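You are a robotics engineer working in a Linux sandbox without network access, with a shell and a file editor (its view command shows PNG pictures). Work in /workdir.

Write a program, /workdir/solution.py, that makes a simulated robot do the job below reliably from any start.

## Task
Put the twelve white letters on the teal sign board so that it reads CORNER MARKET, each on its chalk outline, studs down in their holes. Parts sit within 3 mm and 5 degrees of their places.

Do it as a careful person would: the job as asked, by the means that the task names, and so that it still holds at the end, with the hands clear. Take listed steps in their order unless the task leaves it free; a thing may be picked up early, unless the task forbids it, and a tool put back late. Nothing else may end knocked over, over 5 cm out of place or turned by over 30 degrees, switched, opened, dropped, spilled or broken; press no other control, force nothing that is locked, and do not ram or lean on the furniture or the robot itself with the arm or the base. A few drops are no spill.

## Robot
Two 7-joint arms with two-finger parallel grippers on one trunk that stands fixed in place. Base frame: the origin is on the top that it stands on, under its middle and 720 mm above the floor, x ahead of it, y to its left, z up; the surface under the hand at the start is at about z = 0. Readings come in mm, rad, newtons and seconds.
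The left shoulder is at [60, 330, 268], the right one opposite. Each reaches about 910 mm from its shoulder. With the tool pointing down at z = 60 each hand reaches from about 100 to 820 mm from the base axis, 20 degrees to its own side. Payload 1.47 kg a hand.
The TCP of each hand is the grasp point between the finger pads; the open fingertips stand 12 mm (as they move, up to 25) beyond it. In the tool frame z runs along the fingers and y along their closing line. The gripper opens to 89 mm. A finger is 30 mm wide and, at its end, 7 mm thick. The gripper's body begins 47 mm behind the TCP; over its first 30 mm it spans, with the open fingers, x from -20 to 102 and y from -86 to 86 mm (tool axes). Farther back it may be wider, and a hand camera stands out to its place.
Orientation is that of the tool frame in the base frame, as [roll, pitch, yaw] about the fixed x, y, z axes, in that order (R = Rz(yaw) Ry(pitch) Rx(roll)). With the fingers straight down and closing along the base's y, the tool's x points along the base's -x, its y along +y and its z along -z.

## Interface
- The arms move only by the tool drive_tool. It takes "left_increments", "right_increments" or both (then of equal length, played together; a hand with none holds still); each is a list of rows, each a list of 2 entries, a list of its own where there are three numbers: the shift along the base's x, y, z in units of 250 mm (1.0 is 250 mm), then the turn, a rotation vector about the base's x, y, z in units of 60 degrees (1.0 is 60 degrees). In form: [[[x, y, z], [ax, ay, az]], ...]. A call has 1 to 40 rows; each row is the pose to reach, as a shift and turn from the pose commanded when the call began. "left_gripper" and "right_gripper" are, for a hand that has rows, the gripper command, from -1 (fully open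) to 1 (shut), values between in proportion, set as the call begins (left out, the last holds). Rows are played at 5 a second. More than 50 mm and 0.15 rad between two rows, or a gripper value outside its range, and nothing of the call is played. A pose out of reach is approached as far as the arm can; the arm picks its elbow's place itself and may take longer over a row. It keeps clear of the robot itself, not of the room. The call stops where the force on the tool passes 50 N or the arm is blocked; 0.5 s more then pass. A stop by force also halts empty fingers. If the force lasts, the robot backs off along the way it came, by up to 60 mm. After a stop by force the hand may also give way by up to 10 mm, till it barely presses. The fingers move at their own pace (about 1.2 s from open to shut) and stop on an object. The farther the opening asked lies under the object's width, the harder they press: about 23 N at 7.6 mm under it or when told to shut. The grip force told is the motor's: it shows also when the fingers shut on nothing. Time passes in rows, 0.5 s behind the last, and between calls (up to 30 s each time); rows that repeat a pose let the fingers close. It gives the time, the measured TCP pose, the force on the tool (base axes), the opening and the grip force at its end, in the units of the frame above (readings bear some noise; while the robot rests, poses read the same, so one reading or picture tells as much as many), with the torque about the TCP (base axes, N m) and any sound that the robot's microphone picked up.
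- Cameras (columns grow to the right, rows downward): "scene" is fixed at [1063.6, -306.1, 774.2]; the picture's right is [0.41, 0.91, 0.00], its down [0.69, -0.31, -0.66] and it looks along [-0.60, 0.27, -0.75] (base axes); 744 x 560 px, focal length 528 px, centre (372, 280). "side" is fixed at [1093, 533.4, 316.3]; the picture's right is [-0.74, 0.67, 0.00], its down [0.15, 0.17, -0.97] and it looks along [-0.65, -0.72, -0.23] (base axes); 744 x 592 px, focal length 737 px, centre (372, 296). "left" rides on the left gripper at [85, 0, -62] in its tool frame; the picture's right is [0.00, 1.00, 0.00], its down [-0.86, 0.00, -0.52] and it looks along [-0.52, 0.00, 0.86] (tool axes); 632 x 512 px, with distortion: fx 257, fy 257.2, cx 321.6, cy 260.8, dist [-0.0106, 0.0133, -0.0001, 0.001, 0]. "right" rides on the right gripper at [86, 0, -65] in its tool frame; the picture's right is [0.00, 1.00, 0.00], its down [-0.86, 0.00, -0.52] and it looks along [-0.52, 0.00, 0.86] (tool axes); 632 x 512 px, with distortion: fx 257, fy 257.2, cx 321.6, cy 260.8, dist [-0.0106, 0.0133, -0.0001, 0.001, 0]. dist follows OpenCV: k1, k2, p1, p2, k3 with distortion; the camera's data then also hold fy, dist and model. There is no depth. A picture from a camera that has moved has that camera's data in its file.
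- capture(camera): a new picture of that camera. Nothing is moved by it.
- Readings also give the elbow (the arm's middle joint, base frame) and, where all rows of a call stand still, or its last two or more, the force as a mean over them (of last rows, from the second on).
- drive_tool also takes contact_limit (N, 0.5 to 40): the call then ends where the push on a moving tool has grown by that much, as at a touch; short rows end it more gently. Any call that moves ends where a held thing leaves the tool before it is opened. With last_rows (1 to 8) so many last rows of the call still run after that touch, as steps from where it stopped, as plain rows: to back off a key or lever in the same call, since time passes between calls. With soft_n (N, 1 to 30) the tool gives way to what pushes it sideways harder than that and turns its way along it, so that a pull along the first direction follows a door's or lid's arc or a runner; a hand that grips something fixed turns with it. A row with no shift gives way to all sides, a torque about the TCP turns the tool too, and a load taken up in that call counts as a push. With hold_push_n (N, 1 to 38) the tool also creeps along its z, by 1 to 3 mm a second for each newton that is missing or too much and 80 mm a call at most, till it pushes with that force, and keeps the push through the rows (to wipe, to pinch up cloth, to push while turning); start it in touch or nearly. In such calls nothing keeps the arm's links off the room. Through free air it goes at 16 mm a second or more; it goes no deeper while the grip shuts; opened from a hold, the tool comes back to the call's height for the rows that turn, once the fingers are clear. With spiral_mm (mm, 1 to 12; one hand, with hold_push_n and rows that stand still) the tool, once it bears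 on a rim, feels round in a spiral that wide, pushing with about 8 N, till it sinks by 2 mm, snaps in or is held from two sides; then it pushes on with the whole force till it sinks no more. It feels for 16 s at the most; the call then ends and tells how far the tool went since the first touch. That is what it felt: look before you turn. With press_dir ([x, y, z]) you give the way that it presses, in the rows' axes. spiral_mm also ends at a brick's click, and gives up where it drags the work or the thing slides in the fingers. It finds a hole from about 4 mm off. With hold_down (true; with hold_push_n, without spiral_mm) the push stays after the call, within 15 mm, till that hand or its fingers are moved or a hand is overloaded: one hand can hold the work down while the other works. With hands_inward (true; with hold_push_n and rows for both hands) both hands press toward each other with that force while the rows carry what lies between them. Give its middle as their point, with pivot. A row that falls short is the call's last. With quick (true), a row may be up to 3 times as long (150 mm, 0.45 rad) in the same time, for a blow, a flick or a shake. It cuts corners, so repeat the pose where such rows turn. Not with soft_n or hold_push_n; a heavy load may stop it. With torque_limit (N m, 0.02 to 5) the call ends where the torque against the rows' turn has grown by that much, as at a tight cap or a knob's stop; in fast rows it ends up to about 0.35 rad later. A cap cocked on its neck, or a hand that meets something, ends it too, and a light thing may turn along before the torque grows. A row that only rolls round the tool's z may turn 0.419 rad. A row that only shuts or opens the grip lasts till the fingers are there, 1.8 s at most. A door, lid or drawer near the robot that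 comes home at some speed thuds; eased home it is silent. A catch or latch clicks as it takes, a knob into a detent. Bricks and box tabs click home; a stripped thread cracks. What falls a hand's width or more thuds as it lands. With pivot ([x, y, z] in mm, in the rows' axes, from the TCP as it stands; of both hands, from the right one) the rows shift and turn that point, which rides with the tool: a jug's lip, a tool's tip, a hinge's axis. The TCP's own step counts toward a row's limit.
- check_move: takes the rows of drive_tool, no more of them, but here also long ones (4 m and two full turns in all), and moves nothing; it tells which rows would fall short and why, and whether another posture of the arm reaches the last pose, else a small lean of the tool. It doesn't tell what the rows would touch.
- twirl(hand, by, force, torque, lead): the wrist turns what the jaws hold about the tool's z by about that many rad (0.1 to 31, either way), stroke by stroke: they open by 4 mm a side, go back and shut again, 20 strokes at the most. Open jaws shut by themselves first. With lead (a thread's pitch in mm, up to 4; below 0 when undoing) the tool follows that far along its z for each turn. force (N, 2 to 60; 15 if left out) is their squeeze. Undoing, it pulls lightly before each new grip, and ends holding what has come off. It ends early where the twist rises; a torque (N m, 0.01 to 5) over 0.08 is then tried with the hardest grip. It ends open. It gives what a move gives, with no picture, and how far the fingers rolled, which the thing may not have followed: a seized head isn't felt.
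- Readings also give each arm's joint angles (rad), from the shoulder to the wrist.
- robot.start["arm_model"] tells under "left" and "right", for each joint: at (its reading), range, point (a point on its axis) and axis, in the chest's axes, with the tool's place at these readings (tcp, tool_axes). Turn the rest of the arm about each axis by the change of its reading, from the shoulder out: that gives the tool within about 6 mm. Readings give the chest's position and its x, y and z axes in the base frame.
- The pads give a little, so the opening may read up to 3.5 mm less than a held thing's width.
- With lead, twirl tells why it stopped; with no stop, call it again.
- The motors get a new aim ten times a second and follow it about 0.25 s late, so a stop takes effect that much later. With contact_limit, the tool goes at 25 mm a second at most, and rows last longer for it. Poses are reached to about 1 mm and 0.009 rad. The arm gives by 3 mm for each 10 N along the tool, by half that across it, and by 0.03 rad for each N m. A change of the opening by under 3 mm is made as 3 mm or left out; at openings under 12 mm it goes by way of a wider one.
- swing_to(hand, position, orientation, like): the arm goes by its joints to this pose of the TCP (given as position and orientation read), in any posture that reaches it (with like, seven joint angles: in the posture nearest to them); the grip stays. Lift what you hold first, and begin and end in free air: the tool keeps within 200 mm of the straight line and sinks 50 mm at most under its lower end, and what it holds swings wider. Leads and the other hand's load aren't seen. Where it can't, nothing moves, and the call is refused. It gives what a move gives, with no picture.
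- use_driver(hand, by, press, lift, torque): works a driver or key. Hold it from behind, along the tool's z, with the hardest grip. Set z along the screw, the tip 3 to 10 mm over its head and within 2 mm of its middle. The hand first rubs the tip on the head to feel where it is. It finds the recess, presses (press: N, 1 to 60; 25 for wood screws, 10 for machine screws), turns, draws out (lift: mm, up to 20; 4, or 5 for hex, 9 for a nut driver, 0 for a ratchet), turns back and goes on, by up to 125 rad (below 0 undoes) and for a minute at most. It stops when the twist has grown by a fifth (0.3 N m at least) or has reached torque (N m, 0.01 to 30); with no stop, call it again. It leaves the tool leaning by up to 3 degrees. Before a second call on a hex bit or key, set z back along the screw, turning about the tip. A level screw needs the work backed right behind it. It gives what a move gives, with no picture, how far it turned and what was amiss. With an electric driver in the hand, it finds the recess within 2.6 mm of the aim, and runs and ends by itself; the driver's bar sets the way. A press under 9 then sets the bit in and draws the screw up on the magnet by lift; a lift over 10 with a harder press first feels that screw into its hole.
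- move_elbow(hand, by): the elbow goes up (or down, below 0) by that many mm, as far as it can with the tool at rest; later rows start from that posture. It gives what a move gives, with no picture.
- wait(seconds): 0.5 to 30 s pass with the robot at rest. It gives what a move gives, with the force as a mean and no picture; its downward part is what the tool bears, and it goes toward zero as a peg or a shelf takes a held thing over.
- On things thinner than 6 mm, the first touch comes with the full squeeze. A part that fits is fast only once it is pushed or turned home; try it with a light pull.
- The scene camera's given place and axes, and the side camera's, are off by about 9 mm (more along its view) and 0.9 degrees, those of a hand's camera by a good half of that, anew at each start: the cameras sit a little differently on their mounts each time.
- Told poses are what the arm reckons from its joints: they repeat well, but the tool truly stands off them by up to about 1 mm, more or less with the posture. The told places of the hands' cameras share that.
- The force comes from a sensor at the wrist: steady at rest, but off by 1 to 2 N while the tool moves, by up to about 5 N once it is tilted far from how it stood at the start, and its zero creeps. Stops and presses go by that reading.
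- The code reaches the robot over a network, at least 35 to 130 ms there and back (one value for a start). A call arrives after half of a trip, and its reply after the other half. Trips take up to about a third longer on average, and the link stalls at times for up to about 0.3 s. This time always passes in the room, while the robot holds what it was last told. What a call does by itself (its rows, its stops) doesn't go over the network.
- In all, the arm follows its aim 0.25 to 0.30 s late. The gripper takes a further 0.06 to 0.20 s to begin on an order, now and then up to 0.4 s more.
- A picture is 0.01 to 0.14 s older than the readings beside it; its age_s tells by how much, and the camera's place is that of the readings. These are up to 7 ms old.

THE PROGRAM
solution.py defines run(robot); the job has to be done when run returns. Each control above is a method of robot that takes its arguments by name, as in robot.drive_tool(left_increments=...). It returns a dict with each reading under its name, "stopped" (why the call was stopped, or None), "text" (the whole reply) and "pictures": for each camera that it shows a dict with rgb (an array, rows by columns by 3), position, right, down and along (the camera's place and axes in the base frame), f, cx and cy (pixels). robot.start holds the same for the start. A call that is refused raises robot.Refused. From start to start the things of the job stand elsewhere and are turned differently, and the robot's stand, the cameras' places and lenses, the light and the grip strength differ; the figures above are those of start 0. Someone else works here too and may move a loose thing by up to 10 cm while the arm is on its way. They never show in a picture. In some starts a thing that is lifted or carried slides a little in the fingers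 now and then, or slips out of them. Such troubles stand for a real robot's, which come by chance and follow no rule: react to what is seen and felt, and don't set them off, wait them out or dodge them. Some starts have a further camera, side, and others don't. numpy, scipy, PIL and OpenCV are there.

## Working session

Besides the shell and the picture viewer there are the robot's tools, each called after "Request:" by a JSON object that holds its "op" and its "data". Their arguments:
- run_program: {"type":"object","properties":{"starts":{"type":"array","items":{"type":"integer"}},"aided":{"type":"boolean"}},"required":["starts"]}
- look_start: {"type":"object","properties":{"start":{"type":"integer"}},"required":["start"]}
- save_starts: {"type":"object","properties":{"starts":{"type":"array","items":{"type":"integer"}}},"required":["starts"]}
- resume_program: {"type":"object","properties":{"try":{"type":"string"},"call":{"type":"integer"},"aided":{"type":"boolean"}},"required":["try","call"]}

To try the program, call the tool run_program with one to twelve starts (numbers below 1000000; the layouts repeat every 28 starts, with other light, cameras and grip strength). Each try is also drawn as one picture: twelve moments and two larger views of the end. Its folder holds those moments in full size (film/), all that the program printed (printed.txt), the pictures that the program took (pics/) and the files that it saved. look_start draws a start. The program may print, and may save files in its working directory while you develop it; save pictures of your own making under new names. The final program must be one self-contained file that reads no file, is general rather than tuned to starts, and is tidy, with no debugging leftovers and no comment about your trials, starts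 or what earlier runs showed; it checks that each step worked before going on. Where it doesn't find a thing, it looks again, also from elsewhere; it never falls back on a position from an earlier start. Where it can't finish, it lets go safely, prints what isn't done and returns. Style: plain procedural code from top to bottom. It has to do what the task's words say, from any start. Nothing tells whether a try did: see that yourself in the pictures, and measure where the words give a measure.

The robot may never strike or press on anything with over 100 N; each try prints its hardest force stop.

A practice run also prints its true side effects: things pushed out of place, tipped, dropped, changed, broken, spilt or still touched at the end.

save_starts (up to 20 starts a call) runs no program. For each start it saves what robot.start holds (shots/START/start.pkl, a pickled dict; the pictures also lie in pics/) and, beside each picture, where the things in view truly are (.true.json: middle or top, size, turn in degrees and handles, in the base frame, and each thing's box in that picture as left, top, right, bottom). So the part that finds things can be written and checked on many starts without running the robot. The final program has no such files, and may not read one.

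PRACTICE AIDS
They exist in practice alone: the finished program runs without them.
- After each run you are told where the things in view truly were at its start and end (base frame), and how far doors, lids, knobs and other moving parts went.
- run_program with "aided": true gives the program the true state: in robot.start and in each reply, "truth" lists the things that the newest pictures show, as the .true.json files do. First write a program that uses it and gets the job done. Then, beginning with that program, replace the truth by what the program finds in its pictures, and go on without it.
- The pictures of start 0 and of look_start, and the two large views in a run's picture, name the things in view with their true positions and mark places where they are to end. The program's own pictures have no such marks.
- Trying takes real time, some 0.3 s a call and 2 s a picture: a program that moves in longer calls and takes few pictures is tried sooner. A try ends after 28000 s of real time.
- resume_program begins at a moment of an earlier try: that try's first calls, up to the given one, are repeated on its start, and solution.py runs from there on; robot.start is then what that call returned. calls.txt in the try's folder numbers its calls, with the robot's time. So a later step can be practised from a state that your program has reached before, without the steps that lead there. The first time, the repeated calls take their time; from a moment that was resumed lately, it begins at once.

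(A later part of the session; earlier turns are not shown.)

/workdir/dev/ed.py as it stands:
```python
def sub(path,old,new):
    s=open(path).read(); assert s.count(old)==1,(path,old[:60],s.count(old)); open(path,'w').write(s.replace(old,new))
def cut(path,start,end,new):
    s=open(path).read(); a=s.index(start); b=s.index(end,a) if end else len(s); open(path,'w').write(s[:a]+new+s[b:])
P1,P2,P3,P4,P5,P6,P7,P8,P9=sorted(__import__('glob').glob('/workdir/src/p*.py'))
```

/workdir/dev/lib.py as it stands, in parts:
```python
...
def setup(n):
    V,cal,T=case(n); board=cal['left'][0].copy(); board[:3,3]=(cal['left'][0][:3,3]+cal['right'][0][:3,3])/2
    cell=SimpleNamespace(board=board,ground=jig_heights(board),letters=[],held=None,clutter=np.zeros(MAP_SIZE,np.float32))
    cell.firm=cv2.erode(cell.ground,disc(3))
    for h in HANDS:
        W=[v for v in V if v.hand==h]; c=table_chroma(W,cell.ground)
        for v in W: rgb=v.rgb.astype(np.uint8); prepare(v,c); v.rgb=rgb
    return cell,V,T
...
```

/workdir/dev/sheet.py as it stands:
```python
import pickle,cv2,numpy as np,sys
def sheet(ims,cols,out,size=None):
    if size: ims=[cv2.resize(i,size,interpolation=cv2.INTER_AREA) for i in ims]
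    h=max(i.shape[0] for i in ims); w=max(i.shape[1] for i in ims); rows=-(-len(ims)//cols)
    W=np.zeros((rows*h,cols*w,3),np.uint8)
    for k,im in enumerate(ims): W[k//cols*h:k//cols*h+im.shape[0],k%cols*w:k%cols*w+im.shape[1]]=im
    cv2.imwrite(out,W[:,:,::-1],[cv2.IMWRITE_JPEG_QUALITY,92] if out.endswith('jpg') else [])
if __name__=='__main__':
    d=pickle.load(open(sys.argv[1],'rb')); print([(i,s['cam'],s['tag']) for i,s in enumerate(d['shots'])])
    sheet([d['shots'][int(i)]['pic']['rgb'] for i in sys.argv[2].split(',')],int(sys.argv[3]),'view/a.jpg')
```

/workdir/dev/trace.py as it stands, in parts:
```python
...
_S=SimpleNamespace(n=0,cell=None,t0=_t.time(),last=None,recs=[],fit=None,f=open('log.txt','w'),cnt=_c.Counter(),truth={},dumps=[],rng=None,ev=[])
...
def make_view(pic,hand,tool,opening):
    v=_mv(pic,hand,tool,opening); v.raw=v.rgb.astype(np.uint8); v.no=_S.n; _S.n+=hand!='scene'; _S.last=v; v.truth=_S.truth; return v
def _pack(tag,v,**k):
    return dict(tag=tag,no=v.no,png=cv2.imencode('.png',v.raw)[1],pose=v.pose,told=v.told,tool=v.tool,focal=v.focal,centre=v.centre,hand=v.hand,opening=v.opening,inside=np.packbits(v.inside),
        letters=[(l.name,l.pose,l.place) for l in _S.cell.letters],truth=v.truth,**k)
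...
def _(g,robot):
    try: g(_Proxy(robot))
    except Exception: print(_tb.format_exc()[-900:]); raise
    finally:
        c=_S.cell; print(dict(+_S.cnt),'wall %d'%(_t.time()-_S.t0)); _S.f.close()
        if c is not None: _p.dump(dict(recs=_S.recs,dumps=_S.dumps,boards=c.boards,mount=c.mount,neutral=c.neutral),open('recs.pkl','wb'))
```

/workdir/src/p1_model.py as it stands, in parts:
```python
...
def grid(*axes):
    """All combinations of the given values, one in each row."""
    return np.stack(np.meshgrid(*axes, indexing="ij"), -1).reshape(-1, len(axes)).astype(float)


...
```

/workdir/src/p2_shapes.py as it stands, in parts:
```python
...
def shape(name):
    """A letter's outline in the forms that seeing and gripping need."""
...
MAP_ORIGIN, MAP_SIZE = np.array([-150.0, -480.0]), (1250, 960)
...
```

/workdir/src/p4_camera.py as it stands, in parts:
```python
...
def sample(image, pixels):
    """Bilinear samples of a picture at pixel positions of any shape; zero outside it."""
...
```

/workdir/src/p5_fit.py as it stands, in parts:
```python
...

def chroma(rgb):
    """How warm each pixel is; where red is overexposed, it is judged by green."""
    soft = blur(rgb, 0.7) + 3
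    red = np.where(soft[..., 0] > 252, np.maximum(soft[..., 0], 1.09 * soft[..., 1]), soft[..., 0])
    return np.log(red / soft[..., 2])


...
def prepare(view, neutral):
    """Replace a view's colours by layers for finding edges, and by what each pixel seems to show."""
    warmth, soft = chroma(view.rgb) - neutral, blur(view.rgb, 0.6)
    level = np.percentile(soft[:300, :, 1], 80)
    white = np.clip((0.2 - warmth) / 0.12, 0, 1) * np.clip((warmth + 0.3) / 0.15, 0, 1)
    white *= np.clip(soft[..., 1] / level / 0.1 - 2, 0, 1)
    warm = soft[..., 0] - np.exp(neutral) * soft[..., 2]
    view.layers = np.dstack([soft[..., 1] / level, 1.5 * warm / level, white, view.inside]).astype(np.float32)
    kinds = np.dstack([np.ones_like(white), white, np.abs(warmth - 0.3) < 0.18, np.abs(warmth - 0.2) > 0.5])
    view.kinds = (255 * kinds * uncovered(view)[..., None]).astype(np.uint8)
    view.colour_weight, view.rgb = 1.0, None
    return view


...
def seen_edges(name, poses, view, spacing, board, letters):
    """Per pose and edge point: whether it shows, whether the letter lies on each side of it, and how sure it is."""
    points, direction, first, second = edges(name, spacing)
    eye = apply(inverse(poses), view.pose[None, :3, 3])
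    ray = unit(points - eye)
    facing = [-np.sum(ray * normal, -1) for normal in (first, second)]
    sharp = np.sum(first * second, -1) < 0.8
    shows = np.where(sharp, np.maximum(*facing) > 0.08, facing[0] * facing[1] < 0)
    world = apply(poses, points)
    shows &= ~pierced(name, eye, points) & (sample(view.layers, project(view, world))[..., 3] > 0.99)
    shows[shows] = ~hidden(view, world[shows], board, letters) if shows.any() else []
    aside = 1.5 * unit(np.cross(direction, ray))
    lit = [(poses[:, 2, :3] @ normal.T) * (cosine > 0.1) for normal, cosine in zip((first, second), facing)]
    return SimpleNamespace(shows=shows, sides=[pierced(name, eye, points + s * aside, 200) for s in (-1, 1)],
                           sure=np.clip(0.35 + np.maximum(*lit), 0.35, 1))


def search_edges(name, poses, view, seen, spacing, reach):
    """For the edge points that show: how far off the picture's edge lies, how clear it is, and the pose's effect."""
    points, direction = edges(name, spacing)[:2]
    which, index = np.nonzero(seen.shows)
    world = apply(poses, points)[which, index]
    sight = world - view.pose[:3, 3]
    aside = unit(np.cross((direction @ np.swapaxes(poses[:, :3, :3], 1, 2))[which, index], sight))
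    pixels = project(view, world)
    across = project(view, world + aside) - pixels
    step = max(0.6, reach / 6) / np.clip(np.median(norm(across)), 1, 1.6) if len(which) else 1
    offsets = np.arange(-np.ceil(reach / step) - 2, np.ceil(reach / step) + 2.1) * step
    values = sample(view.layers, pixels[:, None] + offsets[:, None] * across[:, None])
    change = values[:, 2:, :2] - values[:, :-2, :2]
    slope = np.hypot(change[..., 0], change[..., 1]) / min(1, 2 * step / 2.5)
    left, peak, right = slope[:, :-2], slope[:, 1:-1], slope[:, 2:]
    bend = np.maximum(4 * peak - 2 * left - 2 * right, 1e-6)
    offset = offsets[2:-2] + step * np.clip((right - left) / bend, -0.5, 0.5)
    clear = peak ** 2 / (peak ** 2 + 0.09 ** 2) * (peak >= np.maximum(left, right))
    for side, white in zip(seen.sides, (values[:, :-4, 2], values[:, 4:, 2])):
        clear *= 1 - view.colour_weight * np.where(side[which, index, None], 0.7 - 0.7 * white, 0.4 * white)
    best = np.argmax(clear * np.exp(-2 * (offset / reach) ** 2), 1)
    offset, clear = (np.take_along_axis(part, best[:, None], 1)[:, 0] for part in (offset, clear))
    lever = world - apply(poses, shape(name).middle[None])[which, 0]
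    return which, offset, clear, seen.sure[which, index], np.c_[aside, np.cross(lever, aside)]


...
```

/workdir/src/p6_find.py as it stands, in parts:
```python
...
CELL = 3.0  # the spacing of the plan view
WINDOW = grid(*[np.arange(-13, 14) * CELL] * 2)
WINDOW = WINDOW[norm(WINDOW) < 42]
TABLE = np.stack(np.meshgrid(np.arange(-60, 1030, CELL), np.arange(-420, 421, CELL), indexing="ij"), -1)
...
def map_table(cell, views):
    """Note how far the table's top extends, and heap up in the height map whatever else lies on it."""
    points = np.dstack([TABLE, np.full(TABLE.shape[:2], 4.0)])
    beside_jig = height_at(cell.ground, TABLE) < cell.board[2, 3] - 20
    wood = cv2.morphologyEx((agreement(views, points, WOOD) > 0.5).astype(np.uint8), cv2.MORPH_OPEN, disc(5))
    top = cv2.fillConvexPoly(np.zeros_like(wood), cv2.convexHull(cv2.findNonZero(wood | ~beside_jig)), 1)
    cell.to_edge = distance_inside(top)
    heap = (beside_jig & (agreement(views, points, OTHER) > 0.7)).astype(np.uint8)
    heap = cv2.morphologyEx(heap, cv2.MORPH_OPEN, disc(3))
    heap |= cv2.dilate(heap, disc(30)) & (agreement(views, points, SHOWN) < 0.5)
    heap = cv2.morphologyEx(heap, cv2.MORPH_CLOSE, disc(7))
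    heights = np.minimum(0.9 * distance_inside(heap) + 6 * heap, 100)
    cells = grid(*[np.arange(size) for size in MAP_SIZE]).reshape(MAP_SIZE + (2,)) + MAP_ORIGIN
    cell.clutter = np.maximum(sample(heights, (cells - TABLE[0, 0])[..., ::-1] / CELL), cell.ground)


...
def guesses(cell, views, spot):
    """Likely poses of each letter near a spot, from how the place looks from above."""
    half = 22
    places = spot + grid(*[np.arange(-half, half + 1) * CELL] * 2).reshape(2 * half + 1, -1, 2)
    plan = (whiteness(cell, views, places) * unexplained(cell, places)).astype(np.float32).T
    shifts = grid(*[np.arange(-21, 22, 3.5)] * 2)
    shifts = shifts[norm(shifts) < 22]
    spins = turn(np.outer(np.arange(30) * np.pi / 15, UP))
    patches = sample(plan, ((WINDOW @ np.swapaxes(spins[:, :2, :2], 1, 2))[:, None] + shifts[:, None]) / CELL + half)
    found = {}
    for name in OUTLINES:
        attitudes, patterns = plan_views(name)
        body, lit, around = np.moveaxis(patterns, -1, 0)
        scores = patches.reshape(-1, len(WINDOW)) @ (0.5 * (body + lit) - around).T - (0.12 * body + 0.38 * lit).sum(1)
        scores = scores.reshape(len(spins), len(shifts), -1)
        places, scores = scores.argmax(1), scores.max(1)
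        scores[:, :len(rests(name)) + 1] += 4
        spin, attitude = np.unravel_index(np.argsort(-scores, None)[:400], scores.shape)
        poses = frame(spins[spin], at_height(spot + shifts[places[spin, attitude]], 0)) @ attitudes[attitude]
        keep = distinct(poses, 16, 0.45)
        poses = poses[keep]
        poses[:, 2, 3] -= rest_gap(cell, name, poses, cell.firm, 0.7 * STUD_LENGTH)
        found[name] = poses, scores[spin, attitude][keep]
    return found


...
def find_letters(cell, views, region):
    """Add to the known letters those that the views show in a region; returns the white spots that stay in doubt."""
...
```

Request:
{"op": "run_program", "data": {"starts": [19,20,21,23,27,30,31,33,39,40,42,50], "aided": true}}

```text
start 19: the program ran to its end; ended at 763 s after 402 calls; force stops 0; side effects: none; picture: runs/015_start19/film.png
truly, at the start (base frame, mm): cut c letter middle [401.0, -113.0, 30.0], turned 180.0 degrees; cut o letter middle [126.0, -105.0, 14.0], turned -121.0 degrees; cut r letter middle [224.0, -148.0, 14.0], turned -18.0 degrees; cut n letter middle [708.0, -251.0, 23.0], turned 25.0 degrees; cut e letter middle [794.0, -31.0, 17.0], turned -5.0 degrees; cut r letter middle [714.0, 169.0, 16.0], turned -30.0 degrees; cut m letter middle [322.0, -211.0, 14.0], turned 80.0 degrees; cut a letter middle [401.0, -201.0, 30.0], turned -90.0 degrees; cut r letter middle [133.0, -12.0, 30.0], turned -180.0 degrees; cut k letter middle [439.0, -273.0, 14.0], turned -91.0 degrees; cut e letter middle [806.0, 39.0, 14.0], turned 16.0 degrees; cut t letter middle [487.0, -113.0, 30.0], turned 90.0 degrees; sign board middle [405.0, 36.0, 20.0], turned 180.0 degrees; sign jig board middle [405.0, -54.0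, 13.0], turned 180.0 degrees
truly, at the end (base frame, mm): cut c letter middle [527.0, -5.0, 30.0], turned -180.0 degrees; cut o letter middle [473.0, -5.0, 30.0], turned 0.0 degrees; cut r letter middle [417.0, 77.0, 30.0], turned 180.0 degrees; cut n letter middle [372.0, -5.0, 30.0], turned -180.0 degrees; cut e letter middle [318.0, 77.0, 30.0], turned 180.0 degrees; cut r letter middle [423.0, -5.0, 30.0], turned 180.0 degrees; cut m letter middle [530.0, 77.0, 30.0], turned 180.0 degrees; cut a letter middle [471.0, 77.0, 30.0], turned 180.0 degrees; cut r letter middle [281.0, -5.0, 30.0], turned 180.0 degrees; cut k letter middle [366.0, 77.0, 30.0], turned -180.0 degrees; cut e letter middle [325.0, -5.0, 30.0], turned -180.0 degrees; cut t letter middle [274.0, 77.0, 30.0], turned 180.0 degrees
All letters are set.
{'survey': 1, 'moves': 19, 'slip': 3, 'recover': 3, 'probes': 12, 'swing_over none': 1, 'glide none': 1} wall 1481

start 20: the program ran to its end; ended at 525 s after 296 calls; force stops 0; side effects: none; picture: runs/015_start20/film.png
truly, at the start (base frame, mm): cut c letter middle [401.0, -113.0, 30.0], turned 180.0 degrees; cut o letter middle [173.0, -106.0, 14.0], turned 176.0 degrees; cut r letter middle [373.0, -278.0, 14.0], turned -173.0 degrees; cut n letter middle [650.0, -52.0, 30.0], turned 108.0 degrees; cut e letter middle [573.0, -201.0, 30.0], turned 90.0 degrees; cut r letter middle [776.0, 72.0, 14.0], turned 34.0 degrees; cut m letter middle [697.0, -287.0, 14.0], turned 21.0 degrees; cut a letter middle [273.0, -86.0, 12.0], turned 73.0 degrees; cut r letter middle [48.0, 137.0, 14.0], turned -19.0 degrees; cut k letter middle [438.0, -278.0, 14.0], turned -80.0 degrees; cut e letter middle [649.0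, 161.0, 20.0], turned -7.0 degrees; cut t letter middle [244.0, -164.0, 12.0], turned 124.0 degrees; sign board middle [405.0, 36.0, 20.0], turned 180.0 degrees; sign jig board middle [405.0, -54.0, 13.0], turned 180.0 degrees
truly, at the end (base frame, mm): cut c letter middle [526.0, -5.0, 30.0], turned 180.0 degrees; cut o letter middle [472.0, -5.0, 30.0], turned -180.0 degrees; cut r letter middle [280.0, -5.0, 30.0], turned -180.0 degrees; cut n letter middle [371.0, -5.0, 30.0], turned 179.0 degrees; cut e letter middle [318.0, 77.0, 30.0], turned 180.0 degrees; cut r letter middle [422.0, -5.0, 30.0], turned 180.0 degrees; cut m letter middle [530.0, 77.0, 30.0], turned -180.0 degrees; cut a letter middle [470.0, 77.0, 30.0], turned 180.0 degrees; cut r letter middle [416.0, 77.0, 30.0], turned 180.0 degrees; cut k letter middle [365.0, 77.0, 30.0], turned -180.0 degrees; cut e letter middle [324.0, -5.0, 30.0], turned -180.0 degrees; cut t letter middle [274.0, 77.0, 30.0], turned -179.0 degrees
All letters are set.
{'survey': 1, 'moves': 13, 'probes': 12, 'swing_over none': 1} wall 1120

start 21: the program ran to its end; ended at 515 s after 297 calls; force stops 0; side effects: none; picture: runs/015_start21/film.png
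truly, at the start (base frame, mm): cut c letter middle [451.0, -113.0, 30.0], turned 180.0 degrees; cut o letter middle [245.0, -175.0, 14.0], turned 18.0 degrees; cut r letter middle [797.0, -108.0, 14.0], turned -178.0 degrees; cut n letter middle [786.0, -265.0, 14.0], turned -89.0 degrees; cut e letter middle [424.0, -286.0, 13.0], turned 36.0 degrees; cut r letter middle [710.0, 156.0, 14.0], turned -100.0 degrees; cut m letter middle [529.0, -302.0, 14.0], turned -113.0 degrees; cut a letter middle [371.0, -161.0, 12.0], turned -28.0 degrees; cut r letter middle [261.0, -98.0, 14.0], turned -116.0 degrees; cut k letter middle [716.0, -302.0, 14.0], turned 93.0 degrees; cut e letter middle [588.0, 166.0, 13.0], turned -91.0 degrees; cut t letter middle [537.0, -113.0, 30.0], turned 90.0 degrees; sign board middle [455.0, 36.0, 20.0], turned 180.0 degrees; sign jig board middle [455.0, -54.0, 13.0], turned 180.0 degrees
truly, at the end (base frame, mm): cut c letter middle [577.0, -5.0, 30.0], turned 180.0 degrees; cut o letter middle [523.0, -5.0, 30.0], turned 0.0 degrees; cut r letter middle [330.0, -5.0, 30.0], turned 180.0 degrees; cut n letter middle [422.0, -5.0, 30.0], turned 0.0 degrees; cut e letter middle [369.0, 77.0, 30.0], turned 180.0 degrees; cut r letter middle [467.0, 77.0, 30.0], turned -180.0 degrees; cut m letter middle [581.0, 77.0, 30.0], turned 180.0 degrees; cut a letter middle [521.0, 77.0, 30.0], turned 180.0 degrees; cut r letter middle [473.0, -5.0, 30.0], turned 180.0 degrees; cut k letter middle [416.0, 77.0, 30.0], turned -180.0 degrees; cut e letter middle [375.0, -5.0, 30.0], turned 180.0 degrees; cut t letter middle [324.0, 77.0, 30.0], turned -180.0 degrees
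All letters are set.
{'survey': 1, 'moves': 13, 'probes': 13} wall 1151

start 23: the program ran to its end; ended at 566 s after 337 calls; force stops 0; side effects: none; picture: runs/015_start23/film.png
truly, at the start (base frame, mm): cut c letter middle [401.0, -113.0, 30.0], turned 180.0 degrees; cut o letter middle [145.0, 166.0, 14.0], turned -36.0 degrees; cut r letter middle [315.0, -106.0, 14.0], turned 8.0 degrees; cut n letter middle [733.0, -131.0, 19.0], turned 157.0 degrees; cut e letter middle [314.0, -173.0, 13.0], turned -108.0 degrees; cut r letter middle [638.0, 179.0, 14.0], turned 105.0 degrees; cut m letter middle [573.0, -113.0, 30.0], turned 180.0 degrees; cut a letter middle [643.0, -287.0, 12.0], turned -4.0 degrees; cut r letter middle [166.0, -108.0, 14.0], turned -58.0 degrees; cut k letter middle [721.0, -236.0, 20.0], turned 178.0 degrees; cut e letter middle [765.0, 110.0, 13.0], turned -18.0 degrees; cut t letter middle [494.0, -280.0, 12.0], turned 1.0 degrees; sign board middle [405.0, 36.0, 20.0], turned 180.0 degrees; sign jig board middle [405.0, -54.0, 13.0], turned 180.0 degrees
truly, at the end (base frame, mm): cut c letter middle [526.0, -5.0, 30.0], turned -180.0 degrees; cut o letter middle [472.0, -5.0, 30.0], turned 1.0 degrees; cut r letter middle [280.0, -5.0, 30.0], turned 180.0 degrees; cut n letter middle [371.0, -5.0, 30.0], turned 180.0 degrees; cut e letter middle [324.0, -5.0, 30.0], turned 180.0 degrees; cut r letter middle [416.0, 77.0, 30.0], turned 179.0 degrees; cut m letter middle [530.0, 76.0, 30.0], turned -180.0 degrees; cut a letter middle [470.0, 77.0, 30.0], turned -180.0 degrees; cut r letter middle [422.0, -5.0, 30.0], turned -180.0 degrees; cut k letter middle [365.0, 77.0, 30.0], turned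 180.0 degrees; cut e letter middle [318.0, 77.0, 30.0], turned 180.0 degrees; cut t letter middle [274.0, 77.0, 30.0], turned -180.0 degrees
All letters are set.
{'survey': 1, 'moves': 15, 'probes': 12, 'slip': 3, 'recover': 3} wall 1108

start 27: the program ran to its end; ended at 710 s after 363 calls; force stops 0; side effects: none; picture: runs/015_start27/film.png
truly, at the start (base frame, mm): cut c letter middle [401.0, -113.0, 30.0], turned 180.0 degrees; cut o letter middle [79.0, 189.0, 14.0], turned 109.0 degrees; cut r letter middle [487.0, -201.0, 30.0], turned -180.0 degrees; cut n letter middle [659.0, -113.0, 30.0], turned 180.0 degrees; cut e letter middle [397.0, -290.0, 13.0], turned -114.0 degrees; cut r letter middle [771.0, 127.0, 13.0], turned -2.0 degrees; cut m letter middle [511.0, -301.0, 14.0], turned -26.0 degrees; cut a letter middle [234.0, -100.0, 12.0], turned 98.0 degrees; cut r letter middle [133.0, -12.0, 30.0], turned -180.0 degrees; cut k letter middle [734.0, -253.0, 13.0], turned -109.0 degrees; cut e letter middle [521.0, 174.0, 13.0], turned -53.0 degrees; cut t letter middle [737.0, -147.0, 12.0], turned 96.0 degrees; sign board middle [405.0, 36.0, 20.0], turned 180.0 degrees; sign jig board middle [405.0, -54.0, 13.0], turned 180.0 degrees
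truly, at the end (base frame, mm): cut c letter middle [526.0, -5.0, 30.0], turned -180.0 degrees; cut o letter middle [472.0, -6.0, 30.0], turned 180.0 degrees; cut r letter middle [423.0, -6.0, 30.0], turned 180.0 degrees; cut n letter middle [371.0, -5.0, 30.0], turned 180.0 degrees; cut e letter middle [324.0, -6.0, 30.0], turned -180.0 degrees; cut r letter middle [416.0, 76.0, 30.0], turned -179.0 degrees; cut m letter middle [531.0, 77.0, 30.0], turned 180.0 degrees; cut a letter middle [470.0, 76.0, 30.0], turned -180.0 degrees; cut r letter middle [281.0, -6.0, 30.0], turned 180.0 degrees; cut k letter middle [365.0, 76.0, 30.0], turned 180.0 degrees; cut e letter middle [319.0, 77.0, 30.0], turned 180.0 degrees; cut t letter middle [274.0, 77.0, 30.0], turned -180.0 degrees
All letters are set.
{'survey': 1, 'moves': 16, 'probes': 12, 'glide none': 1, 'slip': 1, 'recover': 2, 'release failed': 1} wall 1396

start 30: the program ran to its end; ended at 566 s after 319 calls; force stops 0; side effects: none; picture: runs/015_start30/film.png
truly, at the start (base frame, mm): cut c letter middle [401.0, -113.0, 30.0], turned 180.0 degrees; cut o letter middle [133.0, 84.0, 30.0], turned -90.0 degrees; cut r letter middle [262.0, -112.0, 14.0], turned 60.0 degrees; cut n letter middle [489.0, -288.0, 14.0], turned -153.0 degrees; cut e letter middle [644.0, -288.0, 13.0], turned -130.0 degrees; cut r letter middle [686.0, 177.0, 14.0], turned -122.0 degrees; cut m letter middle [573.0, -113.0, 30.0], turned 180.0 degrees; cut a letter middle [259.0, -184.0, 12.0], turned 142.0 degrees; cut r letter middle [176.0, -122.0, 14.0], turned 82.0 degrees; cut k letter middle [752.0, -194.0, 14.0], turned 65.0 degrees; cut e letter middle [763.0, 99.0, 16.0], turned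 8.0 degrees; cut t letter middle [487.0, -113.0, 30.0], turned 90.0 degrees; sign board middle [405.0, 36.0, 20.0], turned 180.0 degrees; sign jig board middle [405.0, -54.0, 13.0], turned 180.0 degrees
truly, at the end (base frame, mm): cut c letter middle [526.0, -5.0, 30.0], turned 180.0 degrees; cut o letter middle [472.0, -5.0, 30.0], turned -180.0 degrees; cut r letter middle [416.0, 77.0, 30.0], turned 180.0 degrees; cut n letter middle [371.0, -4.0, 30.0], turned -180.0 degrees; cut e letter middle [324.0, -4.0, 30.0], turned 180.0 degrees; cut r letter middle [422.0, -4.0, 30.0], turned 180.0 degrees; cut m letter middle [530.0, 77.0, 30.0], turned 180.0 degrees; cut a letter middle [470.0, 77.0, 30.0], turned 180.0 degrees; cut r letter middle [280.0, -5.0, 30.0], turned 180.0 degrees; cut k letter middle [365.0, 78.0, 30.0], turned -180.0 degrees; cut e letter middle [318.0, 78.0, 30.0], turned -180.0 degrees; cut t letter middle [274.0, 77.0, 30.0], turned -179.0 degrees
All letters are set.
{'survey': 1, 'moves': 15, 'probes': 12, 'take failed': 1, 'recover': 1, 'swing_over none': 1} wall 1164

start 31: the program ran to its end; ended at 633 s after 382 calls; force stops 0; side effects: none; picture: runs/015_start31/film.png
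truly, at the start (base frame, mm): cut c letter middle [401.0, -113.0, 30.0], turned 180.0 degrees; cut o letter middle [133.0, 84.0, 30.0], turned -90.0 degrees; cut r letter middle [380.0, -279.0, 14.0], turned -9.0 degrees; cut n letter middle [738.0, -137.0, 14.0], turned -20.0 degrees; cut e letter middle [463.0, -303.0, 13.0], turned 64.0 degrees; cut r letter middle [757.0, 95.0, 21.0], turned -112.0 degrees; cut m letter middle [573.0, -113.0, 30.0], turned 180.0 degrees; cut a letter middle [283.0, -168.0, 12.0], turned -139.0 degrees; cut r letter middle [133.0, -12.0, 30.0], turned -180.0 degrees; cut k letter middle [668.0, -291.0, 23.0], turned -86.0 degrees; cut e letter middle [512.0, 182.0, 13.0], turned -96.0 degrees; cut t letter middle [197.0, -151.0, 12.0], turned 43.0 degrees; sign board middle [405.0, 36.0, 20.0], turned 180.0 degrees; sign jig board middle [405.0, -54.0, 13.0], turned 180.0 degrees
truly, at the end (base frame, mm): cut c letter middle [526.0, -5.0, 30.0], turned -180.0 degrees; cut o letter middle [473.0, -5.0, 30.0], turned -180.0 degrees; cut r letter middle [417.0, 77.0, 30.0], turned -180.0 degrees; cut n letter middle [372.0, -5.0, 30.0], turned 0.0 degrees; cut e letter middle [319.0, 78.0, 30.0], turned -180.0 degrees; cut r letter middle [423.0, -5.0, 30.0], turned 180.0 degrees; cut m letter middle [531.0, 77.0, 30.0], turned -180.0 degrees; cut a letter middle [471.0, 77.0, 30.0], turned 180.0 degrees; cut r letter middle [281.0, -4.0, 30.0], turned 180.0 degrees; cut k letter middle [366.0, 77.0, 30.0], turned 180.0 degrees; cut e letter middle [325.0, -4.0, 30.0], turned 180.0 degrees; cut t letter middle [275.0, 78.0, 30.0], turned 180.0 degrees
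All letters are set.
{'survey': 2, 'swing_over none': 5, 'glide none': 5, 'moves': 12, 'probes': 12} wall 1237

start 33: the program ran to its end; ended at 625 s after 311 calls; force stops 0; side effects: none; picture: runs/015_start33/film.png
truly, at the start (base frame, mm): cut c letter middle [401.0, -113.0, 30.0], turned 180.0 degrees; cut o letter middle [213.0, -142.0, 14.0], turned 112.0 degrees; cut r letter middle [646.0, -287.0, 14.0], turned -178.0 degrees; cut n letter middle [752.0, -68.0, 18.0], turned 18.0 degrees; cut e letter middle [721.0, -274.0, 16.0], turned -172.0 degrees; cut r letter middle [759.0, 53.0, 20.0], turned 71.0 degrees; cut m letter middle [435.0, -290.0, 14.0], turned -95.0 degrees; cut a letter middle [355.0, -274.0, 13.0], turned -36.0 degrees; cut r letter middle [314.0, -174.0, 14.0], turned 71.0 degrees; cut k letter middle [737.0, -160.0, 14.0], turned -16.0 degrees; cut e letter middle [653.0, 168.0, 16.0], turned -139.0 degrees; cut t letter middle [487.0, -113.0, 30.0], turned 90.0 degrees; sign board middle [405.0, 36.0, 20.0], turned 180.0 degrees; sign jig board middle [405.0, -54.0, 13.0], turned 180.0 degrees
truly, at the end (base frame, mm): cut c letter middle [525.0, -5.0, 30.0], turned 179.0 degrees; cut o letter middle [471.0, -5.0, 30.0], turned 180.0 degrees; cut r letter middle [421.0, -5.0, 30.0], turned -180.0 degrees; cut n letter middle [370.0, -5.0, 30.0], turned 0.0 degrees; cut e letter middle [318.0, 77.0, 30.0], turned 180.0 degrees; cut r letter middle [416.0, 77.0, 30.0], turned -180.0 degrees; cut m letter middle [529.0, 77.0, 30.0], turned 180.0 degrees; cut a letter middle [469.0, 77.0, 30.0], turned 180.0 degrees; cut r letter middle [280.0, -5.0, 30.0], turned 180.0 degrees; cut k letter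 middle [365.0, 77.0, 30.0], turned 180.0 degrees; cut e letter middle [323.0, -5.0, 30.0], turned 180.0 degrees; cut t letter middle [273.0, 77.0, 30.0], turned 180.0 degrees
All letters are set.
{'survey': 1, 'moves': 14, 'probes': 12, 'swing_over none': 1} wall 1265

start 39: the program did not end by itself; ended at 88 s after 62 calls; force stops 0; side effects: none; picture: runs/015_start39/film.png
truly, at the start (base frame, mm): cut c letter middle [401.0, -113.0, 30.0], turned 180.0 degrees; cut o letter middle [301.0, 172.0, 14.0], turned -37.0 degrees; cut r letter middle [739.0, -98.0, 16.0], turned 143.0 degrees; cut n letter middle [640.0, -283.0, 14.0], turned -111.0 degrees; cut e letter middle [311.0, -263.0, 13.0], turned 6.0 degrees; cut r letter middle [766.0, 50.0, 14.0], turned 148.0 degrees; cut m letter middle [573.0, -113.0, 30.0], turned 180.0 degrees; cut a letter middle [568.0, -307.0, 14.0], turned -104.0 degrees; cut r letter middle [304.0, -96.0, 14.0], turned -179.0 degrees; cut k letter middle [731.0, -253.0, 14.0], turned -105.0 degrees; cut e letter middle [689.0, 150.0, 20.0], turned -149.0 degrees; cut t letter middle [487.0, -113.0, 30.0], turned 90.0 degrees; sign board middle [405.0, 36.0, 20.0], turned 180.0 degrees; sign jig board middle [405.0, -54.0, 13.0], turned 180.0 degrees
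truly, at the end (base frame, mm): cut c letter middle [401.0, -113.0, 30.0], turned 180.0 degrees; cut o letter middle [301.0, 172.0, 14.0], turned -37.0 degrees; cut r letter middle [739.0, -98.0, 16.0], turned 143.0 degrees; cut n letter middle [640.0, -283.0, 14.0], turned -111.0 degrees; cut e letter middle [311.0, -263.0, 13.0], turned 6.0 degrees; cut r letter middle [766.0, 50.0, 14.0], turned 148.0 degrees; cut m letter middle [573.0, -113.0, 30.0], turned 180.0 degrees; cut a letter middle [568.0, -307.0, 14.0], turned -104.0 degrees; cut r letter middle [304.0, -96.0, 14.0], turned -179.0 degrees; cut k letter middle [731.0, -253.0, 14.0], turned -105.0 degrees; cut e letter middle [689.0, 150.0, 20.0], turned -149.0 degrees; cut t letter middle [487.0, -113.0, 30.0], turned 90.0 degrees; orange t-shirt middle [928.0, -117.0, 44.0], its own corners (two of the hem, then the upper outer ends) [[920.0, -23.0, 3.0], [946.0, -127.0, 2.0], [799.0, -36.0, 12.0], [987.0, -48.0, 1.0]], the middle of its top edge [896.0, -227.0, 5.0], 12% lying open; sign jig board middle [405.0, -54.0, 13.0], turned 180.0 degrees

start 40: the program did not end by itself; ended at 92 s after 62 calls; force stops 0; side effects: none; picture: runs/015_start40/film.png
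truly, at the start (base frame, mm): cut c letter middle [401.0, -113.0, 30.0], turned 180.0 degrees; cut o letter middle [133.0, 84.0, 30.0], turned -90.0 degrees; cut r letter middle [453.0, -286.0, 14.0], turned 30.0 degrees; cut n letter middle [791.0, -62.0, 20.0], turned -19.0 degrees; cut e letter middle [722.0, -176.0, 13.0], turned 0.0 degrees; cut r letter middle [785.0, 148.0, 14.0], turned 1.0 degrees; cut m letter middle [667.0, -302.0, 14.0], turned -43.0 degrees; cut a letter middle [169.0, -146.0, 12.0], turned 65.0 degrees; cut r letter middle [133.0, -12.0, 30.0], turned -180.0 degrees; cut k letter middle [659.0, -201.0, 30.0], turned 180.0 degrees; cut e letter middle [563.0, 185.0, 13.0], turned 160.0 degrees; cut t letter middle [259.0, -170.0, 12.0], turned -139.0 degrees; sign board middle [405.0, 36.0, 20.0], turned 180.0 degrees; sign jig board middle [405.0, -54.0, 13.0], turned 180.0 degrees
truly, at the end (base frame, mm): cut c letter middle [401.0, -113.0, 30.0], turned 180.0 degrees; cut o letter middle [133.0, 84.0, 30.0], turned -90.0 degrees; cut r letter middle [453.0, -286.0, 14.0], turned 30.0 degrees; cut n letter middle [791.0, -62.0, 20.0], turned -19.0 degrees; cut e letter middle [722.0, -176.0, 13.0], turned 0.0 degrees; cut r letter middle [785.0, 148.0, 14.0], turned 1.0 degrees; cut m letter middle [667.0, -302.0, 14.0], turned -43.0 degrees; cut a letter middle [169.0, -146.0, 12.0], turned 65.0 degrees; cut r letter middle [133.0, -12.0, 30.0], turned -180.0 degrees; cut k letter middle [659.0, -201.0, 30.0], turned 180.0 degrees; cut e letter middle [563.0, 185.0, 13.0], turned 160.0 degrees; cut t letter middle [259.0, -170.0, 12.0], turned -139.0 degrees; orange t-shirt middle [928.0, -117.0, 43.0], its own corners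 (two of the hem, then the upper outer ends) [[920.0, -23.0, 3.0], [946.0, -127.0, 2.0], [802.0, -36.0, 8.0], [987.0, -48.0, 1.0]], the middle of its top edge [896.0, -227.0, 5.0], 12% lying open; sign jig board middle [405.0, -54.0, 13.0], turned 180.0 degrees

start 42: the program ran to its end; ended at 515 s after 296 calls; force stops 0; side effects: none; picture: runs/015_start42/film.png
truly, at the start (base frame, mm): cut c letter middle [401.0, -113.0, 30.0], turned 180.0 degrees; cut o letter middle [41.0, 144.0, 13.0], turned -75.0 degrees; cut r letter middle [356.0, -283.0, 14.0], turned 42.0 degrees; cut n letter middle [748.0, -132.0, 14.0], turned -112.0 degrees; cut e letter middle [745.0, -239.0, 13.0], turned 163.0 degrees; cut r letter middle [677.0, -12.0, 30.0], turned 180.0 degrees; cut m letter middle [511.0, -302.0, 14.0], turned -62.0 degrees; cut a letter middle [186.0, -184.0, 12.0], turned -88.0 degrees; cut r letter middle [175.0, -101.0, 13.0], turned -13.0 degrees; cut k letter middle [633.0, -277.0, 17.0], turned -141.0 degrees; cut e letter middle [650.0, 176.0, 13.0], turned -162.0 degrees; cut t letter middle [294.0, -171.0, 12.0], turned 89.0 degrees; sign board middle [405.0, 36.0, 20.0], turned 180.0 degrees; sign jig board middle [405.0, -54.0, 13.0], turned 180.0 degrees
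truly, at the end (base frame, mm): cut c letter middle [526.0, -6.0, 30.0], turned 180.0 degrees; cut o letter middle [473.0, -6.0, 30.0], turned 0.0 degrees; cut r letter middle [280.0, -5.0, 30.0], turned -180.0 degrees; cut n letter middle [371.0, -6.0, 30.0], turned 0.0 degrees; cut e letter middle [318.0, 77.0, 30.0], turned 180.0 degrees; cut r letter middle [417.0, 76.0, 30.0], turned 180.0 degrees; cut m letter middle [530.0, 76.0, 30.0], turned 180.0 degrees; cut a letter middle [471.0, 76.0, 30.0], turned 180.0 degrees; cut r letter middle [422.0, -6.0, 30.0], turned 180.0 degrees; cut k letter middle [366.0, 77.0, 30.0], turned -180.0 degrees; cut e letter middle [325.0, -6.0, 30.0], turned 180.0 degrees; cut t letter middle [274.0, 77.0, 30.0], turned -180.0 degrees
All letters are set.
{'survey': 1, 'moves': 14, 'probes': 13, 'take failed': 1, 'recover': 1, 'swing_over none': 1, 'glide none': 1, 'approach failed': 1} wall 1151

start 50: the program ran to its end; ended at 553 s after 296 calls; force stops 0; side effects: none; picture: runs/015_start50/film.png
truly, at the start (base frame, mm): cut c letter middle [401.0, -113.0, 30.0], turned 180.0 degrees; cut o letter middle [254.0, -125.0, 14.0], turned 167.0 degrees; cut r letter middle [486.0, -260.0, 18.0], turned -119.0 degrees; cut n letter middle [659.0, -113.0, 30.0], turned 180.0 degrees; cut e letter middle [319.0, -99.0, 13.0], turned 156.0 degrees; cut r letter middle [644.0, 182.0, 14.0], turned -15.0 degrees; cut m letter middle [725.0, -188.0, 20.0], turned -101.0 degrees; cut a letter middle [630.0, -284.0, 12.0], turned 66.0 degrees; cut r letter middle [133.0, -12.0, 30.0], turned -180.0 degrees; cut k letter middle [702.0, -285.0, 14.0], turned -137.0 degrees; cut e letter middle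 [536.0, 173.0, 13.0], turned 10.0 degrees; cut t letter middle [287.0, -217.0, 12.0], turned 128.0 degrees; sign board middle [405.0, 36.0, 20.0], turned 180.0 degrees; sign jig board middle [405.0, -54.0, 13.0], turned 180.0 degrees
truly, at the end (base frame, mm): cut c letter middle [526.0, -6.0, 30.0], turned 180.0 degrees; cut o letter middle [472.0, -5.0, 30.0], turned 180.0 degrees; cut r letter middle [416.0, 76.0, 30.0], turned 180.0 degrees; cut n letter middle [371.0, -6.0, 30.0], turned 180.0 degrees; cut e letter middle [318.0, 77.0, 30.0], turned 180.0 degrees; cut r letter middle [280.0, -5.0, 30.0], turned 180.0 degrees; cut m letter middle [530.0, 76.0, 30.0], turned 180.0 degrees; cut a letter middle [470.0, 76.0, 30.0], turned 180.0 degrees; cut r letter middle [422.0, -5.0, 30.0], turned -180.0 degrees; cut k letter middle [365.0, 77.0, 30.0], turned -180.0 degrees; cut e letter middle [324.0, -5.0, 30.0], turned 180.0 degrees; cut t letter middle [274.0, 76.0, 30.0], turned -180.0 degrees
All letters are set.
{'survey': 1, 'moves': 13, 'probes': 12, 'slip': 1, 'recover': 1} wall 1234
```

```bash
cd /workdir; for s in 39 40; do ls -la runs/015_start$s | head -12; cat runs/015_start$s/printed.txt | tail -5; cut -c1-200 runs/015_start$s/log.txt; tail -3 runs/015_start$s/calls.txt | cut -c1-200; done; free -m; nproc; cat /sys/fs/cgroup/memory.max /sys/fs/cgroup/memory.events /sys/fs/cgroup/memory.peak 2>/dev/null; dmesg 2>/dev/null | tail -5
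```

```text
total 1692
drwxr-xr-x  4 agent agent    4096 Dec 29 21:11 .
drwxr-xr-x 56 agent agent    4096 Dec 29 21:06 ..
-rw-r--r--  1 agent agent    1140 Jan  1  1970 calls.txt
drwxr-xr-x  2 agent agent    4096 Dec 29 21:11 film
-rw-r--r--  1 agent agent 1605509 Jan  1  1970 film.png
-rw-r--r--  1 agent agent     229 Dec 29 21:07 log.txt
drwxr-xr-x  2 agent agent    4096 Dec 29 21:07 pics
-rw-r--r--  1 agent agent       0 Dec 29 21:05 printed.txt
-rw-r--r--  1 agent agent   98750 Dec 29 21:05 solution.py
[29 88|108] cal left [404.9  35.5  26.4] yaw -0.07 mount [ 3.4 -2.7 -0.8] [-0.1 -0.3  0.1] neutral 0.06
[29 88|108] cal right [405.2  35.8  25.5] yaw -0.10 mount [ 3.8  0.4 -4.6] [ 0.4  0.1 -0. ] neutral -0.00
[29 88|108] SURVEY
60 86.1 s capture
61 87.8 s swing_to
62 87.9 s capture
total 1652
drwxr-xr-x  4 agent agent    4096 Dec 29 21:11 .
drwxr-xr-x 56 agent agent    4096 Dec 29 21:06 ..
-rw-r--r--  1 agent agent    1140 Jan  1  1970 calls.txt
drwxr-xr-x  2 agent agent    4096 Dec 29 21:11 film
-rw-r--r--  1 agent agent 1562644 Jan  1  1970 film.png
-rw-r--r--  1 agent agent     228 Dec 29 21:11 log.txt
drwxr-xr-x  2 agent agent    4096 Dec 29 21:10 pics
-rw-r--r--  1 agent agent       0 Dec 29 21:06 printed.txt
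-rw-r--r--  1 agent agent   98750 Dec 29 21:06 solution.py
[29 92|282] cal left [405.7  35.3  26.6] yaw -0.07 mount [-1.   0.1 -4.9] [ 0.   0.2 -0.4] neutral 0.14
[29 92|282] cal right [405.5  35.6  25.2] yaw -0.04 mount [ 2.   1.7 11.2] [ 0.  -0.2  0.2] neutral 0.02
[29 92|282] SURVEY
60 90.2 s capture
61 92.0 s swing_to
62 92.1 s capture
               total        used        free      shared  buff/cache   available
Mem:            3984         377        3191          13         648        3607
Swap:              0           0           0
2
```

```bash
cd /workdir && export OPENBLAS_NUM_THREADS=1 && grep -n "\.layers\|\.inside\|\.kinds" src/*.py | grep -v options | cut -c1-170 && cat > /tmp/e6.py <<'E'
exec(open('/workdir/dev/ed.py').read())
sub(P5,'''def chroma(rgb):''','''LAYER_UNIT = np.float32(4000)  # a view's layers are kept as 16-bit integers, to save memory


def chroma(rgb):''')
sub(P5,'''    view.layers = np.dstack([soft[..., 1] / level, 1.5 * warm / level, white, view.inside]).astype(np.float32)
''','''    layers = np.dstack([soft[..., 1] / level, 1.5 * warm / level, white, view.inside])
    view.layers = np.round(LAYER_UNIT * layers.clip(-8, 8)).astype(np.int16)
''')
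sub(P5,'''    view.colour_weight, view.rgb = 1.0, None
    return view
''','''    view.colour_weight, view.rgb, view.inside = 1.0, None, None
    return view


def layers_at(view, pixels):
    """Brightness, warmth, whiteness and validity of a view at pixel positions."""
    return sample(view.layers, pixels) / LAYER_UNIT
''')
for p in (P5,P6):
    s=open(p).read(); s=s.replace('sample(view.layers, project','layers_at(view, project').replace('sample(view.layers, pixels[','layers_at(view, pixels['); open(p,'w').write(s)
sub(P6,'''    cells = grid(*[np.arange(size) for size in MAP_SIZE]).reshape(MAP_SIZE + (2,)) + MAP_ORIGIN
    cell.clutter = np.maximum(sample(heights, (cells - TABLE[0, 0])[..., ::-1] / CELL), cell.ground)
''','''    to_map = np.c_[CELL * np.eye(2), (TABLE[0, 0] - MAP_ORIGIN)[::-1]]
    cell.clutter = np.maximum(cv2.warpAffine(heights, to_map, MAP_SIZE[::-1]), cell.ground)
''')
sub(P6,'''    patches = sample(plan, ((WINDOW @ np.swapaxes(spins[:, :2, :2], 1, 2))[:, None] + shifts[:, None]) / CELL + half)
''','''    patches = np.array([sample(plan, (WINDOW @ spin[:2, :2].T + shifts[:, None]) / CELL + half) for spin in spins])
''')
sub('/workdir/dev/trace.py',"v.raw=v.rgb.astype(np.uint8);","v.raw=cv2.imencode('.png',v.rgb.astype(np.uint8))[1]; v.bits=np.packbits(v.inside);")
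sub('/workdir/dev/trace.py',"png=cv2.imencode('.png',v.raw)[1]","png=v.raw")
sub('/workdir/dev/trace.py',"inside=np.packbits(v.inside),","inside=v.bits,")
sub('/workdir/dev/trace.py',"'wall %d'%(_t.time()-_S.t0))","'wall %d'%(_t.time()-_S.t0),'MB',__import__('resource').getrusage(0).ru_maxrss//1024)")
E
cat > /tmp/q8.py <<'E'
import sys
exec(open('/workdir/dev/lib.py').read())
cell,V,T=setup(11); V=V[:29]; map_table(cell,V); find_letters(cell,V,np.ones(TABLE.shape[:2],bool))
pickle.dump((cell.clutter,cell.letters),open(sys.argv[1],'wb'))
E
python3 /tmp/q8.py /tmp/a.pkl; python3 /tmp/e6.py && python3 /tmp/q8.py /tmp/b.pkl && python3 - <<'E'
import pickle,numpy as np
a,b=[pickle.load(open(f'/tmp/{k}.pkl','rb')) for k in 'ab']
print(abs(a[0]-b[0]).max(),b[0].dtype,[(x.name,y.name,round(x.score-y.score,1),round(abs(x.pose-y.pose).max(),2)) for x,y in zip(a[1],b[1])])
E
python3 /tmp/q7.py
```

```text
src/p5_fit.py:14:    mask = view.inside.astype(np.uint8)
src/p5_fit.py:33:    view.layers = np.dstack([soft[..., 1] / level, 1.5 * warm / level, white, view.inside]).astype(np.float32)
src/p5_fit.py:35:    view.kinds = (255 * kinds * uncovered(view)[..., None]).astype(np.uint8)
src/p5_fit.py:106:    shows &= ~pierced(name, eye, points) & (sample(view.layers, project(view, world))[..., 3] > 0.99)
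src/p5_fit.py:125:    values = sample(view.layers, pixels[:, None] + offsets[:, None] * across[:, None])
src/p6_find.py:34:    total = sum(sample(view.kinds, project(view, points)) / 255 for view in views)
src/p6_find.py:70:    worth = np.array([(sample(view.kinds, project(view, around))[:, SHOWN].mean() / 255) ** 3 for view in views])
src/p6_find.py:88:        values = sample(view.layers, project(view, points[:, None] + np.linspace(-4, 4, 9)[:, None] * aside[:, None]))
0.0 float32 [('R', 'R', np.float64(0.2), np.float64(0.01)), ('R', 'R', np.float64(-1.0), np.float64(0.01)), ('C', 'C', np.float64(0.4), np.float64(0.01)), ('E', 'E', np.float64(-0.3), np.float64(0.02)), ('R', 'R', np.float64(-0.3), np.float64(0.0)), ('O', 'O', np.float64(0.2), np.float64(1.6)), ('M', 'M', np.float64(0.8), np.float64(0.0)), ('E', 'E', np.float64(-0.0), np.float64(0.0)), ('K', 'K', np.float64(-1.2), np.float64(0.01)), ('A', 'A', np.float64(-0.6), np.float64(0.01)), ('N', 'N', np.float64(0.3), np.float64(1.86)), ('T', 'T', np.float64(0.0), np.float64(0.01))]
import rss 93 peak 95
29
views rss 290 peak 290
map rss 291 peak 291
white rss 291 peak 291
plan_views rss 292 peak 292
find 12 15 rss 294 peak 294
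del rss 294 peak 294
grips [13436, 28298, 12362, 11424, 12898, 12720, 27444, 14470, 15560] rss 294 peak 294
routes rss 318 peak 377
plan rss 318 peak 318
```

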